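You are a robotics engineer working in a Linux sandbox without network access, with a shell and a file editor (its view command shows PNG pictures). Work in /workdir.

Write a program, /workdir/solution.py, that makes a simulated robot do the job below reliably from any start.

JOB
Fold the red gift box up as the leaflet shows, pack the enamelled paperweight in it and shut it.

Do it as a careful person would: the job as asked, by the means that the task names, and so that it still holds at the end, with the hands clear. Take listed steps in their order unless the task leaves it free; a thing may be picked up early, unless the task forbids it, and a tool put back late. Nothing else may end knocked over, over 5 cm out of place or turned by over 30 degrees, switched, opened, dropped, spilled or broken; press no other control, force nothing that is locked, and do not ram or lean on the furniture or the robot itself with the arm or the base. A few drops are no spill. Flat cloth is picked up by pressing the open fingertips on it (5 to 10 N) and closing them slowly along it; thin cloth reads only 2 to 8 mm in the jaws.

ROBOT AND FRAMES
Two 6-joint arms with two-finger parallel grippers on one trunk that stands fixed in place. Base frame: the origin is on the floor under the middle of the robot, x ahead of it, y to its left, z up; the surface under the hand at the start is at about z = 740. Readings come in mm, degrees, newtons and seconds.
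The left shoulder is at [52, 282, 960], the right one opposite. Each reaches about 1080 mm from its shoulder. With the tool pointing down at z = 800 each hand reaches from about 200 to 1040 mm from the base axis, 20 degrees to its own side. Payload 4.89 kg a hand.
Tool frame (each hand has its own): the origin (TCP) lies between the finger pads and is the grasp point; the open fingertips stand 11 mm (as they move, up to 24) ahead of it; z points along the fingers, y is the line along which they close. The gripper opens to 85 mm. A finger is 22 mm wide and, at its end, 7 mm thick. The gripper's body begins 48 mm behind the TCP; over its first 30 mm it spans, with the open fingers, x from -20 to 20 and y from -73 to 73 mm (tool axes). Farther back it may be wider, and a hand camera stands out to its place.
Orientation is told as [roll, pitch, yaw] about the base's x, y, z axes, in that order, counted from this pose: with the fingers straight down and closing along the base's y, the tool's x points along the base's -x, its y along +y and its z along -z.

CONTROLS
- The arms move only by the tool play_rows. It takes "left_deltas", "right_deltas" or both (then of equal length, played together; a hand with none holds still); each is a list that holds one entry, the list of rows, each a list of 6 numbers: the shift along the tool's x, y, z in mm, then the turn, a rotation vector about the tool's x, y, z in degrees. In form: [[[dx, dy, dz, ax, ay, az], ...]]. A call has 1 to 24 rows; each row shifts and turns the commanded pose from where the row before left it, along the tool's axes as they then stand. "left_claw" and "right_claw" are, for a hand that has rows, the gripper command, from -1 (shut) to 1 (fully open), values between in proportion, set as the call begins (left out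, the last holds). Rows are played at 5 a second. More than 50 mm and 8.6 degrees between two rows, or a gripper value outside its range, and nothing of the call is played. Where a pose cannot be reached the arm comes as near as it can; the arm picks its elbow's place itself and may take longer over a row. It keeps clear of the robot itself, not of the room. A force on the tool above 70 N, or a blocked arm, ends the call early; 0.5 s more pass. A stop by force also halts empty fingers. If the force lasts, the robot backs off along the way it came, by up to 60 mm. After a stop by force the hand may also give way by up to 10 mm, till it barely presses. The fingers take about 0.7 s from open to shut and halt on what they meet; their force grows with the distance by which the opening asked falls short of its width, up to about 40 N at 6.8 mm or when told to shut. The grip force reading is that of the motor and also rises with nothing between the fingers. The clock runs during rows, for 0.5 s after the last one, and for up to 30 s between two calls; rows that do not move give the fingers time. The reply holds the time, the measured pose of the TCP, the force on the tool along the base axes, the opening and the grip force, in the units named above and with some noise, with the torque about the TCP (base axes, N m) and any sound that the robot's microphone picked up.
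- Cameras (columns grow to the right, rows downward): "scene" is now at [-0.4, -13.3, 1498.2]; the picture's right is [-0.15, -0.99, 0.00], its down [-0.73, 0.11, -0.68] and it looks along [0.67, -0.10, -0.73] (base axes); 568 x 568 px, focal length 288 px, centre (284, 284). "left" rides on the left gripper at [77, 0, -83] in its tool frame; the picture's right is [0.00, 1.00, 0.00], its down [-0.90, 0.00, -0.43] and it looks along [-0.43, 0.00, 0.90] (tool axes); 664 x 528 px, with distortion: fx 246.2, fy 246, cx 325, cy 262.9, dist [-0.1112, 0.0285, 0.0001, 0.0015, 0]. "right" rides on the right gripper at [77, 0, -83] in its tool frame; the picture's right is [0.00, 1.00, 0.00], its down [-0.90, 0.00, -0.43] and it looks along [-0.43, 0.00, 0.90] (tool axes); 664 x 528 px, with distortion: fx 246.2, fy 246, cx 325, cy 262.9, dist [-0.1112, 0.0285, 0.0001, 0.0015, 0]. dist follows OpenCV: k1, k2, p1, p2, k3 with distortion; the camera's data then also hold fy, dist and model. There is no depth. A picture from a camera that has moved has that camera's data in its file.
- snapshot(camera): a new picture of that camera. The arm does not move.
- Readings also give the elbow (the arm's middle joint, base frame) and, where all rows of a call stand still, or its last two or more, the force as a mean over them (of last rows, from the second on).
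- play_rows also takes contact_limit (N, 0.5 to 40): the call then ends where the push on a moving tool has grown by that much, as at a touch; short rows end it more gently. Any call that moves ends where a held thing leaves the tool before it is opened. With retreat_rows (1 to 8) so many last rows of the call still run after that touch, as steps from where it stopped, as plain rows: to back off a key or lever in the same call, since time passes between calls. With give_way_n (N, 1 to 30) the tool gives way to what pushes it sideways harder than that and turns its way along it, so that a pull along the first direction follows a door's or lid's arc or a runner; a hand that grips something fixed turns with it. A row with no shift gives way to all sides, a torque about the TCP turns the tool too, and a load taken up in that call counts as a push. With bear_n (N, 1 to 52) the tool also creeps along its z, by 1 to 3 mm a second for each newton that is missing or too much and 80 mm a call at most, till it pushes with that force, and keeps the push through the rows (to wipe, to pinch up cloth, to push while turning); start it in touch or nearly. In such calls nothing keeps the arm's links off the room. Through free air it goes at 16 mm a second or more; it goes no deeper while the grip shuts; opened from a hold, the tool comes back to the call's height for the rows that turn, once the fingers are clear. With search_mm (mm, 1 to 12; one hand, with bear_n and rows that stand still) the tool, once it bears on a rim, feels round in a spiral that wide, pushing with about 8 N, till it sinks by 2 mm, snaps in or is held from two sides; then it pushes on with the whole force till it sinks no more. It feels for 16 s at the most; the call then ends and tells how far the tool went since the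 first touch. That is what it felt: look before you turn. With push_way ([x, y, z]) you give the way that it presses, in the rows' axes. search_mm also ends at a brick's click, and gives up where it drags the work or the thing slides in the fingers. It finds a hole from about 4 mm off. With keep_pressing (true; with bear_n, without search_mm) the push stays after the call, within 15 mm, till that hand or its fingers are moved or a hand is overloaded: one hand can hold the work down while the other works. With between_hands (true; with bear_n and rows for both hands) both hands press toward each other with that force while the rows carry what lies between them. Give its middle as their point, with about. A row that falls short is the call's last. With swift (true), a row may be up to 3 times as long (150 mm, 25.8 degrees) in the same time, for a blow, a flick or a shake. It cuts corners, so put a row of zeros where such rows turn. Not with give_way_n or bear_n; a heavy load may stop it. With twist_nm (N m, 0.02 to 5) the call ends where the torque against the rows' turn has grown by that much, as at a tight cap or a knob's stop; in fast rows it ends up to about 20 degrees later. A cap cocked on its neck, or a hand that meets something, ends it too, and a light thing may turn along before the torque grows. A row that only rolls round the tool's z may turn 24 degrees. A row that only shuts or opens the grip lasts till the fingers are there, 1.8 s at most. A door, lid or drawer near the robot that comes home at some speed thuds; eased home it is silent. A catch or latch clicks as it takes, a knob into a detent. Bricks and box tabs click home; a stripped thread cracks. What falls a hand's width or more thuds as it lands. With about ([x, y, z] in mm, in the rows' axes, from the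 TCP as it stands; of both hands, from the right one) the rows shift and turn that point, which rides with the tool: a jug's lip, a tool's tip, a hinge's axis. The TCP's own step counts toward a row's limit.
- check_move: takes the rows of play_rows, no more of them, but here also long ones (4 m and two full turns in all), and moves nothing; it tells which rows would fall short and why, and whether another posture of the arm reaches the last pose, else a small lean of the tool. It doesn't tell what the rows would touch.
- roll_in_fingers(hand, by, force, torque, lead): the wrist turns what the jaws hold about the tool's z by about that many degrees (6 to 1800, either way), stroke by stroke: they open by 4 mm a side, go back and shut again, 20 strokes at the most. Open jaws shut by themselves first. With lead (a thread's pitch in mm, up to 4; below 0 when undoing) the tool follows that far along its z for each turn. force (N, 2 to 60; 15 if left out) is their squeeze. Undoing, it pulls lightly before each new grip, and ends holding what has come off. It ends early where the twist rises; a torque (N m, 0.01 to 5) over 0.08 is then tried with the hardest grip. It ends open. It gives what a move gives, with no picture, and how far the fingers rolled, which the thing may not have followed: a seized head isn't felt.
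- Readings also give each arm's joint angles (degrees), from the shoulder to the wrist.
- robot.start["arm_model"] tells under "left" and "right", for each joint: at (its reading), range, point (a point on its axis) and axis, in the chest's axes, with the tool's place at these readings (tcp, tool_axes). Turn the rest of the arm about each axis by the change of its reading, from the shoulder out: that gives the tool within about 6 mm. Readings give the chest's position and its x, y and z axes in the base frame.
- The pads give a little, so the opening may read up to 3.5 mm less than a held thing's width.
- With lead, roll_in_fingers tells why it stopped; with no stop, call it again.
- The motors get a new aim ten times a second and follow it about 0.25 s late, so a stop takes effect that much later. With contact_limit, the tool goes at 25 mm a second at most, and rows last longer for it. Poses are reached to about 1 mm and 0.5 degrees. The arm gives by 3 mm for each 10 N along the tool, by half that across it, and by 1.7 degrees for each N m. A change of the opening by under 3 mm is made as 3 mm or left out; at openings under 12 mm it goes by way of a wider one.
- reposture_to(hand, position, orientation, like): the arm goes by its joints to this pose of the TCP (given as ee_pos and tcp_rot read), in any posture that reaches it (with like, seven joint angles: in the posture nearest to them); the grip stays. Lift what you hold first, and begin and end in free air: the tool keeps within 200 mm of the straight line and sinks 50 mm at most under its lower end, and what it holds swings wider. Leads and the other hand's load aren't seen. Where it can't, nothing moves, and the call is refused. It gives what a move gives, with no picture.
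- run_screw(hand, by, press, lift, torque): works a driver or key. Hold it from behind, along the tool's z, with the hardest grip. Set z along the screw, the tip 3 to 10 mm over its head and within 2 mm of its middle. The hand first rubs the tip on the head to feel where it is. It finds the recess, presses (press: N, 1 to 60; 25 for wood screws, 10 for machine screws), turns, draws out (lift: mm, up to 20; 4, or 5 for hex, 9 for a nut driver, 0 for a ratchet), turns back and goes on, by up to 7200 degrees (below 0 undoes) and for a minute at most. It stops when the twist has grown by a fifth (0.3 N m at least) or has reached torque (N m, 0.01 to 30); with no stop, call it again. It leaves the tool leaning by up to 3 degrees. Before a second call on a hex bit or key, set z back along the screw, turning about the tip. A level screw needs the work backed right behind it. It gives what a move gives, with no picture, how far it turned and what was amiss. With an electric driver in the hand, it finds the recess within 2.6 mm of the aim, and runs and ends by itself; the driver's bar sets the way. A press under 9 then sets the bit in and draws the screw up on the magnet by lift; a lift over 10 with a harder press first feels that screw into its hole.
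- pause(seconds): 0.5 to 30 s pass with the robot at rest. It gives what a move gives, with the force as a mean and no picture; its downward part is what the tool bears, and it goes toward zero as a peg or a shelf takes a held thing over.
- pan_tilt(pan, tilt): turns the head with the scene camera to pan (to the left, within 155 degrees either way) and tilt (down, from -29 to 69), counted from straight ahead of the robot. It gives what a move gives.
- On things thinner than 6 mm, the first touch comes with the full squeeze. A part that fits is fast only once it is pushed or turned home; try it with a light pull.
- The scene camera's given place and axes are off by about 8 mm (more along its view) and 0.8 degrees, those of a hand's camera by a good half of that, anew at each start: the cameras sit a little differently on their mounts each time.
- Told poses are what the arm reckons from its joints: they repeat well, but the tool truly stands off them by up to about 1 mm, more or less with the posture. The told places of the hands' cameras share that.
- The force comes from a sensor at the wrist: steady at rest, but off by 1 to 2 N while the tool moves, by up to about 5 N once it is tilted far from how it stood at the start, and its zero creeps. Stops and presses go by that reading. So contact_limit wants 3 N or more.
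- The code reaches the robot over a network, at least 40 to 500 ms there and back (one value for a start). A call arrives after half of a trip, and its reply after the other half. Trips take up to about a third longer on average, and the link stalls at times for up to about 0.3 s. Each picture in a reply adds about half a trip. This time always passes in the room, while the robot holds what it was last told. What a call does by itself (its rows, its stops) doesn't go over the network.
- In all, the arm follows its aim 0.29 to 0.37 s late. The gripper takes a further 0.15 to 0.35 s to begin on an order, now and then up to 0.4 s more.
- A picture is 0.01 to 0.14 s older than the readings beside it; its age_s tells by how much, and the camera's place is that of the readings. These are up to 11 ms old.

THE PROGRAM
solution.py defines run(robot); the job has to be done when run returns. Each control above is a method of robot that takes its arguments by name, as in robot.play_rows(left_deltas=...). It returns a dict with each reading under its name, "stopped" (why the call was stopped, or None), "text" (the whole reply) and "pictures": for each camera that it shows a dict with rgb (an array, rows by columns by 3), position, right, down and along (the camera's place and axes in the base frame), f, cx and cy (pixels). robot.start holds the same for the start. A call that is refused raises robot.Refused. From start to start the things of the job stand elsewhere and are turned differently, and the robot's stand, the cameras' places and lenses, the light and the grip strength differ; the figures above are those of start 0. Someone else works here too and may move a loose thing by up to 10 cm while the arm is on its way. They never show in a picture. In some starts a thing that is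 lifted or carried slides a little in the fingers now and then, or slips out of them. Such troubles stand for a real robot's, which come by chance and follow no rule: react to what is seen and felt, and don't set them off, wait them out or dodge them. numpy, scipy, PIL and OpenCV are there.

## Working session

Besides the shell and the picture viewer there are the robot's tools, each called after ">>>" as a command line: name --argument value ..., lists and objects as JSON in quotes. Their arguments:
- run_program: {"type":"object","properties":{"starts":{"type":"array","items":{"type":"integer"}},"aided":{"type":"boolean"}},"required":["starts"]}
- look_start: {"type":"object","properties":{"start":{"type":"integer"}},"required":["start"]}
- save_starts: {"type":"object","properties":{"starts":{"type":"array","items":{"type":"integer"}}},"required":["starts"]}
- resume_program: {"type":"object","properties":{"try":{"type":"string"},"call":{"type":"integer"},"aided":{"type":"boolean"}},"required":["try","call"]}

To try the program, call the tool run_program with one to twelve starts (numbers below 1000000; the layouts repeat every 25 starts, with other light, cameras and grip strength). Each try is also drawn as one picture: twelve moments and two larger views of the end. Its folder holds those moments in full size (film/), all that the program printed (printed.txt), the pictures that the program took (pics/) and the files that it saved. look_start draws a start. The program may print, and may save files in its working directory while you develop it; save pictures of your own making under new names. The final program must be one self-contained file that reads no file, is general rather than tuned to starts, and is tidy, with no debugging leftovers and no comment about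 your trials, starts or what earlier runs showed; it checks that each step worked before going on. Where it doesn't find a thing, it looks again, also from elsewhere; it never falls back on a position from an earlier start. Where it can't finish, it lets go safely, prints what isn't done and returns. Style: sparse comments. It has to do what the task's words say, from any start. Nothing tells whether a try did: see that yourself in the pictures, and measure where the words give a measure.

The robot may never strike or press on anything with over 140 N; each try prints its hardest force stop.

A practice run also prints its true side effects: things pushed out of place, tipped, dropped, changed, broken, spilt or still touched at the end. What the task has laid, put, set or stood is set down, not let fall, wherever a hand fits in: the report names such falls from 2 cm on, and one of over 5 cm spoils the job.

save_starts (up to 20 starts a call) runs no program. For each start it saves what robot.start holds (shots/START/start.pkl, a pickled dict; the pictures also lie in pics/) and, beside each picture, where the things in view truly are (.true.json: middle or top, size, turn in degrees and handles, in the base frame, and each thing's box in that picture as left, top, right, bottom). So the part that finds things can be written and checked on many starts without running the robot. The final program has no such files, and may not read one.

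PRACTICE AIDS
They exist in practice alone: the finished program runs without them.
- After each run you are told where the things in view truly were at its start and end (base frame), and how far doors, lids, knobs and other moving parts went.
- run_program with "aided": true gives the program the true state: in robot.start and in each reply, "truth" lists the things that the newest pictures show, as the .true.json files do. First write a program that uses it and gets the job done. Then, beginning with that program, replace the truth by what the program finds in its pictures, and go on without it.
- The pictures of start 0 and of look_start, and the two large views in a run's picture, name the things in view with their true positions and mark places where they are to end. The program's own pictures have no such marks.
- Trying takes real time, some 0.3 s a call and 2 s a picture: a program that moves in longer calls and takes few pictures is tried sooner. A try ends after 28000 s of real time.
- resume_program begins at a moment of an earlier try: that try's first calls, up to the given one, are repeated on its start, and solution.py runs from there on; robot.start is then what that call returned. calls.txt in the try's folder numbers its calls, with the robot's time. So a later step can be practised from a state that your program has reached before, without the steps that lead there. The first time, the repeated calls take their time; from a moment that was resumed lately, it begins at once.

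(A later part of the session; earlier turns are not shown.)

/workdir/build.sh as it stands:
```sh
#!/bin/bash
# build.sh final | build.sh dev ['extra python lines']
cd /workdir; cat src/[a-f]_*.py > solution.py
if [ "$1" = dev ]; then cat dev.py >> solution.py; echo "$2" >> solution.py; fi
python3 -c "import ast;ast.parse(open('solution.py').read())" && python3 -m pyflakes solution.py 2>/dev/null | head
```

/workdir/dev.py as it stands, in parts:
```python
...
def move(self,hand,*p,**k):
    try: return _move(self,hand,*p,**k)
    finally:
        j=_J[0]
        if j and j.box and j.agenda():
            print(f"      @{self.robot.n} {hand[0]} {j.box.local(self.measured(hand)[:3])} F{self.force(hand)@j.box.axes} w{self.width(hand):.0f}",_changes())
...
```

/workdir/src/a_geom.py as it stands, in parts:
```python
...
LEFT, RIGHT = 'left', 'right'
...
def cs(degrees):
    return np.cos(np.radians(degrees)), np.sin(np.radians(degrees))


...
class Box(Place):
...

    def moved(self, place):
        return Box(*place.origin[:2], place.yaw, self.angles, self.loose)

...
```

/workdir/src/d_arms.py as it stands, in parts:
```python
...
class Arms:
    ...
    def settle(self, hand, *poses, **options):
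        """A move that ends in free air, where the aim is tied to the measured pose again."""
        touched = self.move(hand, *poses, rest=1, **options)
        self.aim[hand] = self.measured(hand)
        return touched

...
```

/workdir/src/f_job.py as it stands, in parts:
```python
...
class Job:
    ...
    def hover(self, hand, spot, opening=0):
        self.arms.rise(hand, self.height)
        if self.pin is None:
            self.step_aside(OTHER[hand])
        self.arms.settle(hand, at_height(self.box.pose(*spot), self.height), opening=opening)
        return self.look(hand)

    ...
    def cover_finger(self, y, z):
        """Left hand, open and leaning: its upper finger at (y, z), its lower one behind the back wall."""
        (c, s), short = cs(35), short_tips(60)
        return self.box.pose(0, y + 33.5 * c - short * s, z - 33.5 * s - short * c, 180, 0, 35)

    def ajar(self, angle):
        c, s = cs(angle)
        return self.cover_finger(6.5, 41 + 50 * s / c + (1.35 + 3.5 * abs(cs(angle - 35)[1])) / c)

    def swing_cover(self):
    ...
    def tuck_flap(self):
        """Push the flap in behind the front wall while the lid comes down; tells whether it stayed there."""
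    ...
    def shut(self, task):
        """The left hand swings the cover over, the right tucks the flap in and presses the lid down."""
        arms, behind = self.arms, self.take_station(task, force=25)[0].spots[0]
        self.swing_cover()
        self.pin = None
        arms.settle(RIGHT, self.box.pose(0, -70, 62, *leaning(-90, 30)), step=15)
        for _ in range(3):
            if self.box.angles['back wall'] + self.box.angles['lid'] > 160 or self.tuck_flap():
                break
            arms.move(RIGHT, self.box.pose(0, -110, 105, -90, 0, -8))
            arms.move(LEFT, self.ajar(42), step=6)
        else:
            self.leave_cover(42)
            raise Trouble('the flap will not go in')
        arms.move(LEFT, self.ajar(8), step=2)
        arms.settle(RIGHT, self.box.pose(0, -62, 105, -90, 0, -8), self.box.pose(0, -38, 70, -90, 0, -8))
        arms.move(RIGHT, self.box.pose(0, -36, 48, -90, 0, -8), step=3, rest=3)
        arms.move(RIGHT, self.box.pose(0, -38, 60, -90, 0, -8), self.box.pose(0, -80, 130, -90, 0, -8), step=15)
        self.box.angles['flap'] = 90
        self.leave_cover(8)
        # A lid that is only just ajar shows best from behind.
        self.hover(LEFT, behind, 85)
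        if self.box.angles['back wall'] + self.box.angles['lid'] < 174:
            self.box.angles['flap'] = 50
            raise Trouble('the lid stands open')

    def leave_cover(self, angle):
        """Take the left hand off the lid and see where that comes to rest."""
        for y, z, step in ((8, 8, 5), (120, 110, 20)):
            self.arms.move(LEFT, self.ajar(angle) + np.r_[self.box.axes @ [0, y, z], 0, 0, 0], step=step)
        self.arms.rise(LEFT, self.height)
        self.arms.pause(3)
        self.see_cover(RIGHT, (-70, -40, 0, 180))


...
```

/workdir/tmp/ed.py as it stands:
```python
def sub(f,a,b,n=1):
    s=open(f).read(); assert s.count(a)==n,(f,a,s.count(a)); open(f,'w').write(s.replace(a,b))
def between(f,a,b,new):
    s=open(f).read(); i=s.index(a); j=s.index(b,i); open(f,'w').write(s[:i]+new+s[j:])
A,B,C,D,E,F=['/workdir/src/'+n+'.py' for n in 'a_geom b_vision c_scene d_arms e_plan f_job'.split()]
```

```bash
cd /workdir && python3 - <<'E'
import sys; sys.path.insert(0,'tmp')
from ed import *
sub(A,'''    def moved(self, place):''','''    def gape(self):
        """By how many degrees the lid stands open."""
        return 180 - self.angles['back wall'] - self.angles['lid']

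    def moved(self, place):''')
sub(F,'''    def ajar(self, angle):
        c, s = cs(angle)
        return self.cover_finger(6.5, 41 + 50 * s / c + (1.35 + 3.5 * abs(cs(angle - 35)[1])) / c)
''','''    def ajar(self, angle, back=0):
        c, s = cs(angle)
        return self.cover_finger(6.5 + back, 41 + back + 50 * s / c + (1.35 + 3.5 * abs(cs(angle - 35)[1])) / c)
''')
sub(F,'''        self.swing_cover()
        self.pin = None
''','''        if self.box.gape() > 42:
            self.swing_cover()
        else:
            arms.settle(LEFT, self.ajar(42, 60), self.ajar(42), opening=60)
        self.pin = None
''')
sub(F,"if self.box.angles['back wall'] + self.box.angles['lid'] > 160 or self.tuck_flap():","if self.box.gape() < 20 or self.tuck_flap():")
sub(F,"if self.box.angles['back wall'] + self.box.angles['lid'] < 174:","if self.box.gape() > 6:")
sub(F,'''        for y, z, step in ((8, 8, 5), (120, 110, 20)):
            self.arms.move(LEFT, self.ajar(angle) + np.r_[self.box.axes @ [0, y, z], 0, 0, 0], step=step)
''','''        self.arms.move(LEFT, self.ajar(angle, 8), step=5)
        self.arms.move(LEFT, self.ajar(angle, 115), step=20)
''')
E
sed -n '/# ---- shutting/,/^def run/p' src/f_job.py
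./build.sh dev "
RESUME='/workdir/runs/099_start162/state_shut_767.pkl'
_shut=Job.shut; _N=[0]
def _verdict(self,tag):
    print('PROBE',tag,[round(self.box.angles[h]) for h in SWAYING],'true',[round(_T[h]['now']) for h in ('back wall','lid','flap')])
def shut(self,task):
    _N[0]+=1; arms=self.arms
    if _N[0]>1:
        _shut(self,task); _verdict(self,'end'); return
    behind=self.take_station(task, force=25)[0].spots[0]; self.swing_cover(); self.pin=None
    arms.settle(RIGHT, self.box.pose(0, -70, 62, *leaning(-90, 30)), step=15)
    self.tuck_flap()
    arms.move(RIGHT, self.box.pose(0, -110, 130, -90, 0, -8))
    self.box.angles['flap']=90
    self.leave_cover(12)
    _verdict(self,_N[0])
    try: self.hover(LEFT, behind, 85)
    finally: _verdict(self,'behind')
    if self.box.gape()>6:
        self.box.angles['flap'] = 50
        raise Trouble('the lid stands open')
Job.shut=shut
"
```

```text
    # ---- shutting

    def cover_finger(self, y, z):
        """Left hand, open and leaning: its upper finger at (y, z), its lower one behind the back wall."""
        (c, s), short = cs(35), short_tips(60)
        return self.box.pose(0, y + 33.5 * c - short * s, z - 33.5 * s - short * c, 180, 0, 35)

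    def ajar(self, angle, back=0):
        c, s = cs(angle)
        return self.cover_finger(6.5 + back, 41 + back + 50 * s / c + (1.35 + 3.5 * abs(cs(angle - 35)[1])) / c)

    def swing_cover(self):
        def on_lid(wall, lid, out, clear=0):
            (c, s), (c2, s2) = cs(wall), cs(wall + lid)
            off = clear + 1.35 + 3.5 * abs(cs(145 - wall - lid)[1])
            return self.cover_finger(56.5 + 43.1 * c + out * c2 + off * s2, 1.35 + 43.1 * s + out * s2 - off * c2)

        wall, lid = self.box.angles['back wall'], self.box.angles['lid']
        self.arms.settle(LEFT, on_lid(wall, lid, 120, 50), on_lid(wall, lid, 88, 20), opening=60)
        path = [(wall, lid, 88), (60, 13, 88), (75, 15, 88), (88, 17, 88), (90, 30, 80), (90, 43, 62)]
        self.arms.move(LEFT, *(on_lid(max(w, wall), max(a, lid), out) for w, a, out in path), self.ajar(42), step=10, rest=1)

    def tuck_flap(self):
        """Push the flap in behind the front wall while the lid comes down; tells whether it stayed there."""
        arms = self.arms

        def face(y, z):
            return self.box.pose(0, y - 10.9, z - 1.5, -90, 0, -8)

        arms.settle(RIGHT, face(-85, 66), step=15)
        arms.move(LEFT, self.ajar(30), step=6, rest=1)
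        push = [(-70, 66), (-66, 63), (-62, 58), (-56, 54), (-50, 52), (-43.5, 51.5)]
        arms.move(RIGHT, *(face(*p) for p in push), step=4, rest=1)
        arms.move(LEFT, *map(self.ajar, (25, 20, 16, 12)), step=2, rest=2)
        arms.move(RIGHT, face(-56, 54), face(-62, 90), step=10)
        arms.move(RIGHT, self.box.pose(0, -62, 105, 180))
        view = self.view(RIGHT)
        lines = self.box.world([[(x, y, 45) for y in range(-85, -45)] for x in (-88, -60, -40, -20)])
        corner, *middle = (sample(view.redness, view.project(lines)) > RED).argmax(1)
        return np.median(middle) > corner - 5

    def shut(self, task):
        """The left hand swings the cover over, the right tucks the flap in and presses the lid down."""
        arms, behind = self.arms, self.take_station(task, force=25)[0].spots[0]
        if self.box.gape() > 42:
            self.swing_cover()
        else:
            arms.settle(LEFT, self.ajar(42, 60), self.ajar(42), opening=60)
        self.pin = None
        arms.settle(RIGHT, self.box.pose(0, -70, 62, *leaning(-90, 30)), step=15)
        for _ in range(3):
            if self.box.gape() < 20 or self.tuck_flap():
                break
            arms.move(RIGHT, self.box.pose(0, -110, 105, -90, 0, -8))
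            arms.move(LEFT, self.ajar(42), step=6)
        else:
            self.leave_cover(42)
            raise Trouble('the flap will not go in')
        arms.move(LEFT, self.ajar(8), step=2)
        arms.settle(RIGHT, self.box.pose(0, -62, 105, -90, 0, -8), self.box.pose(0, -38, 70, -90, 0, -8))
        arms.move(RIGHT, self.box.pose(0, -36, 48, -90, 0, -8), step=3, rest=3)
        arms.move(RIGHT, self.box.pose(0, -38, 60, -90, 0, -8), self.box.pose(0, -80, 130, -90, 0, -8), step=15)
        self.box.angles['flap'] = 90
        self.leave_cover(8)
        # A lid that is only just ajar shows best from behind.
        self.hover(LEFT, behind, 85)
        if self.box.gape() > 6:
            self.box.angles['flap'] = 50
            raise Trouble('the lid stands open')

    def leave_cover(self, angle):
        """Take the left hand off the lid and see where that comes to rest."""
        self.arms.move(LEFT, self.ajar(angle, 8), step=5)
        self.arms.move(LEFT, self.ajar(angle, 115), step=20)
        self.arms.rise(LEFT, self.height)
        self.arms.pause(3)
        self.see_cover(RIGHT, (-70, -40, 0, 180))


def run(robot):
```

>>> resume_program --try "099_start162" --call 434 --aided true

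```text
start 162: the program ran to its end; ended at 932 s after 100 calls; force stops 0; side effects: none; picture: runs/101_start162/film.png
truly, at the start (base frame, mm): red gift box middle [392.0, 5.0, 741.0], turned 17.0 degrees; enamelled paperweight middle [424.0, -205.0, 751.0], turned -6.0 degrees; red gift box inside top [392.0, 7.0, 743.0], turned 17.0 degrees; box leaflet middle [702.0, 28.0, 873.0], turned -109.0 degrees; red gift box right back ear middle [477.0, 113.0, 741.0], turned to 0.0 degrees (shut 90.0, open 0.0); red gift box right lid wing middle [444.0, 182.0, 741.0], turned to 0.0 degrees (shut 90.0, open 0.0); red gift box right side middle [500.0, 39.0, 741.0], turned to 0.0 degrees (shut 90.0, open 0.0); red gift box back wall middle [369.0, 80.0, 741.0], turned to -0.0 degrees (shut 90.0, open 0.0); red gift box lid middle [347.0, 149.0, 741.0], turned to -0.0 degrees (shut 90.0, open 0.0); red gift box right front ear middle [524.0, -38.0, 741.0], turned to -0.0 degrees (shut 90.0, open 0.0); red gift box inner wall middle [430.0, -117.0, 741.0], turned to -0.0 degrees (shut 90.0, open 0.0); red gift box lid flap middle [327.0, 215.0, 741.0], turned to 0.0 degrees (shut 90.0, open 0.0); red gift box wall top middle [423.0, -93.0, 741.0], turned to -0.0 degrees (shut 90.0, open 0.0); red gift box front wall middle [416.0, -70.0, 741.0], turned to -0.0 degrees (shut 90.0, open 0.0); red gift box left front ear middle [308.0, -105.0, 741.0], turned to -0.0 degrees (shut 90.0, open 0.0); red gift box left lid wing middle [249.0, 121.0, 741.0], turned to 0.0 degrees (shut 90.0, open 0.0)
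truly, at the end (base frame, mm): red gift box wall top middle [453.0, -44.0, 785.0], turned to 86.2 degrees (shut 90.0, open 0.0); red gift box back wall middle [475.0, 65.0, 763.0], turned to 87.0 degrees (shut 90.0, open 0.0); red gift box front wall middle [452.0, -48.0, 763.0], turned to 89.3 degrees (shut 90.0, open 0.0); red gift box inner wall middle [453.0, -41.0, 764.0], turned to 92.8 degrees (shut 90.0, open 0.0); red gift box lid flap middle [454.0, -36.0, 768.0], turned to 86.9 degrees (shut 90.0, open 0.0); red gift box left lid wing middle [379.0, 30.0, 769.0], turned to 91.0 degrees (shut 90.0, open 0.0); red gift box lid middle [465.0, 15.0, 785.0], turned to 92.4 degrees (shut 90.0, open 0.0)
truly, parts that move: red gift box right back ear turns from 90 (shut) to 0 (open) degrees: 0 at the start, 0 to 90.8 on the way, 89.3 at the end; red gift box right lid wing turns from 90 (shut) to 0 (open) degrees: 0 at the start, 0 to 93.2 on the way, 91 at the end; red gift box right side turns from 90 (shut) to 0 (open) degrees: 0 at the start, 0 to 89.7 on the way, 89.6 at the end; red gift box back wall turns from 90 (shut) to 0 (open) degrees: -0 at the start, -0 to 90.6 on the way, 87 at the end; red gift box lid turns from 90 (shut) to 0 (open) degrees: -0 at the start, -0 to 92.4 on the way, 92.4 at the end; red gift box right front ear turns from 90 (shut) to 0 (open) degrees: -0 at the start, -0 to -0 on the way, -0 at the end; red gift box inner wall turns from 90 (shut) to 0 (open) degrees: -0 at the start, -0 to 93 on the way, 92.8 at the end; red gift box lid flap turns from 90 (shut) to 0 (open) degrees: 0 at the start, 0 to 118 on the way, 86.9 at the end
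PROBE 1 [53, 42] true [51, 46, 66] | PROBE behind [53, 42] true [51, 46, 66] | shut: the box is not seen where it should be | PROBE end [86, 90] true [87, 92, 87]
fw=89 wt=86 iw=93 bw=87 l=92 fl=87 s+=90 be+=89 w+=91 s-=90 fe-=90 be-=89 w-=91
```

```bash
cd /workdir && python3 - <<'E'
import sys; sys.path.insert(0,'tmp')
from ed import *
sub(F,'''        # A lid that is only just ajar shows best from behind.
        self.hover(LEFT, behind, 85)
''','''        if self.box.gape() < 20:
            # A lid that is only just ajar shows best from behind.
            self.hover(LEFT, behind, 85)
''')
E
./build.sh dev "
RESUME='/workdir/runs/099_start162/state_shut_767.pkl'
_shut=Job.shut; _N=[0]
def _verdict(self,tag):
    print('PROBE',tag,[round(self.box.angles[h]) for h in SWAYING],'true',[round(_T[h]['now']) for h in ('back wall','lid','flap')])
def shut(self,task):
    _N[0]+=1; arms=self.arms
    if _N[0]>2:
        _shut(self,task); _verdict(self,'end'); return
    behind=self.take_station(task, force=25)[0].spots[0]; self.swing_cover(); self.pin=None
    arms.settle(RIGHT, self.box.pose(0, -70, 62, *leaning(-90, 30)), step=15)
    if _N[0]==2: self.tuck_flap()
    arms.move(RIGHT, self.box.pose(0, -110, 130, -90, 0, -8))
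    self.box.angles['flap']=90
    self.leave_cover(42 if _N[0]==1 else 12)
    _verdict(self,_N[0])
    if self.box.gape()<20: self.hover(LEFT, behind, 85); _verdict(self,'behind')
    if self.box.gape()>6:
        self.box.angles['flap'] = 50
        raise Trouble('the lid stands open')
Job.shut=shut
"
```

```text
(no output)
```

>>> resume_program --try "099_start162" --call 434 --aided true

```text
start 162: the program ran to its end; ended at 966 s after 130 calls; force stops 0; side effects: none; picture: runs/102_start162/film.png
truly, at the start (base frame, mm): red gift box middle [392.0, 5.0, 741.0], turned 17.0 degrees; enamelled paperweight middle [424.0, -205.0, 751.0], turned -6.0 degrees; red gift box inside top [392.0, 7.0, 743.0], turned 17.0 degrees; box leaflet middle [702.0, 28.0, 873.0], turned -109.0 degrees; red gift box right back ear middle [477.0, 113.0, 741.0], turned to 0.0 degrees (shut 90.0, open 0.0); red gift box right lid wing middle [444.0, 182.0, 741.0], turned to 0.0 degrees (shut 90.0, open 0.0); red gift box right side middle [500.0, 39.0, 741.0], turned to 0.0 degrees (shut 90.0, open 0.0); red gift box back wall middle [369.0, 80.0, 741.0], turned to -0.0 degrees (shut 90.0, open 0.0); red gift box lid middle [347.0, 149.0, 741.0], turned to -0.0 degrees (shut 90.0, open 0.0); red gift box right front ear middle [524.0, -38.0, 741.0], turned to -0.0 degrees (shut 90.0, open 0.0); red gift box inner wall middle [430.0, -117.0, 741.0], turned to -0.0 degrees (shut 90.0, open 0.0); red gift box lid flap middle [327.0, 215.0, 741.0], turned to 0.0 degrees (shut 90.0, open 0.0); red gift box wall top middle [423.0, -93.0, 741.0], turned to -0.0 degrees (shut 90.0, open 0.0); red gift box front wall middle [416.0, -70.0, 741.0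], turned to -0.0 degrees (shut 90.0, open 0.0); red gift box left front ear middle [308.0, -105.0, 741.0], turned to -0.0 degrees (shut 90.0, open 0.0); red gift box left lid wing middle [249.0, 121.0, 741.0], turned to 0.0 degrees (shut 90.0, open 0.0)
truly, at the end (base frame, mm): red gift box wall top middle [453.0, -50.0, 785.0], turned to 86.1 degrees (shut 90.0, open 0.0); red gift box back wall middle [475.0, 60.0, 763.0], turned to 87.0 degrees (shut 90.0, open 0.0); red gift box front wall middle [452.0, -53.0, 763.0], turned to 89.3 degrees (shut 90.0, open 0.0); red gift box inner wall middle [454.0, -46.0, 764.0], turned to 92.9 degrees (shut 90.0, open 0.0); red gift box lid flap middle [455.0, -41.0, 769.0], turned to 87.1 degrees (shut 90.0, open 0.0)
truly, parts that move: red gift box right back ear turns from 90 (shut) to 0 (open) degrees: 0 at the start, 0 to 90.8 on the way, 89.2 at the end; red gift box right lid wing turns from 90 (shut) to 0 (open) degrees: 0 at the start, 0 to 93.2 on the way, 93.1 at the end; red gift box right side turns from 90 (shut) to 0 (open) degrees: 0 at the start, 0 to 89.7 on the way, 89.7 at the end; red gift box back wall turns from 90 (shut) to 0 (open) degrees: -0 at the start, -0 to 90.6 on the way, 87 at the end; red gift box lid turns from 90 (shut) to 0 (open) degrees: -0 at the start, -0 to 92.2 on the way, 92.2 at the end; red gift box right front ear turns from 90 (shut) to 0 (open) degrees: -0 at the start, -0 to -0 on the way, -0 at the end; red gift box inner wall turns from 90 (shut) to 0 (open) degrees: -0 at the start, -0 to 93 on the way, 92.9 at the end; red gift box lid flap turns from 90 (shut) to 0 (open) degrees: 0 at the start, 0 to 99.4 on the way, 87.1 at the end
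PROBE 1 [53, 10] true [49, 20, 56] | shut: the lid stands open | PROBE 2 [84, 89] true [86, 82, 92] | PROBE behind [83, 85] true [86, 82, 92] | shut: the lid stands open | PROBE end [85, 91] true [87, 92, 87]
fw=89 wt=86 iw=93 bw=87 l=92 fl=87 s+=90 be+=89 w+=93 s-=90 fe-=90 be-=89 w-=92
```

```bash
cd /workdir && ./build.sh final && cp -r src old/src_103 && grep -c "truth\|pickle" solution.py; wc -l solution.py
```

```text
0
1610 solution.py
```

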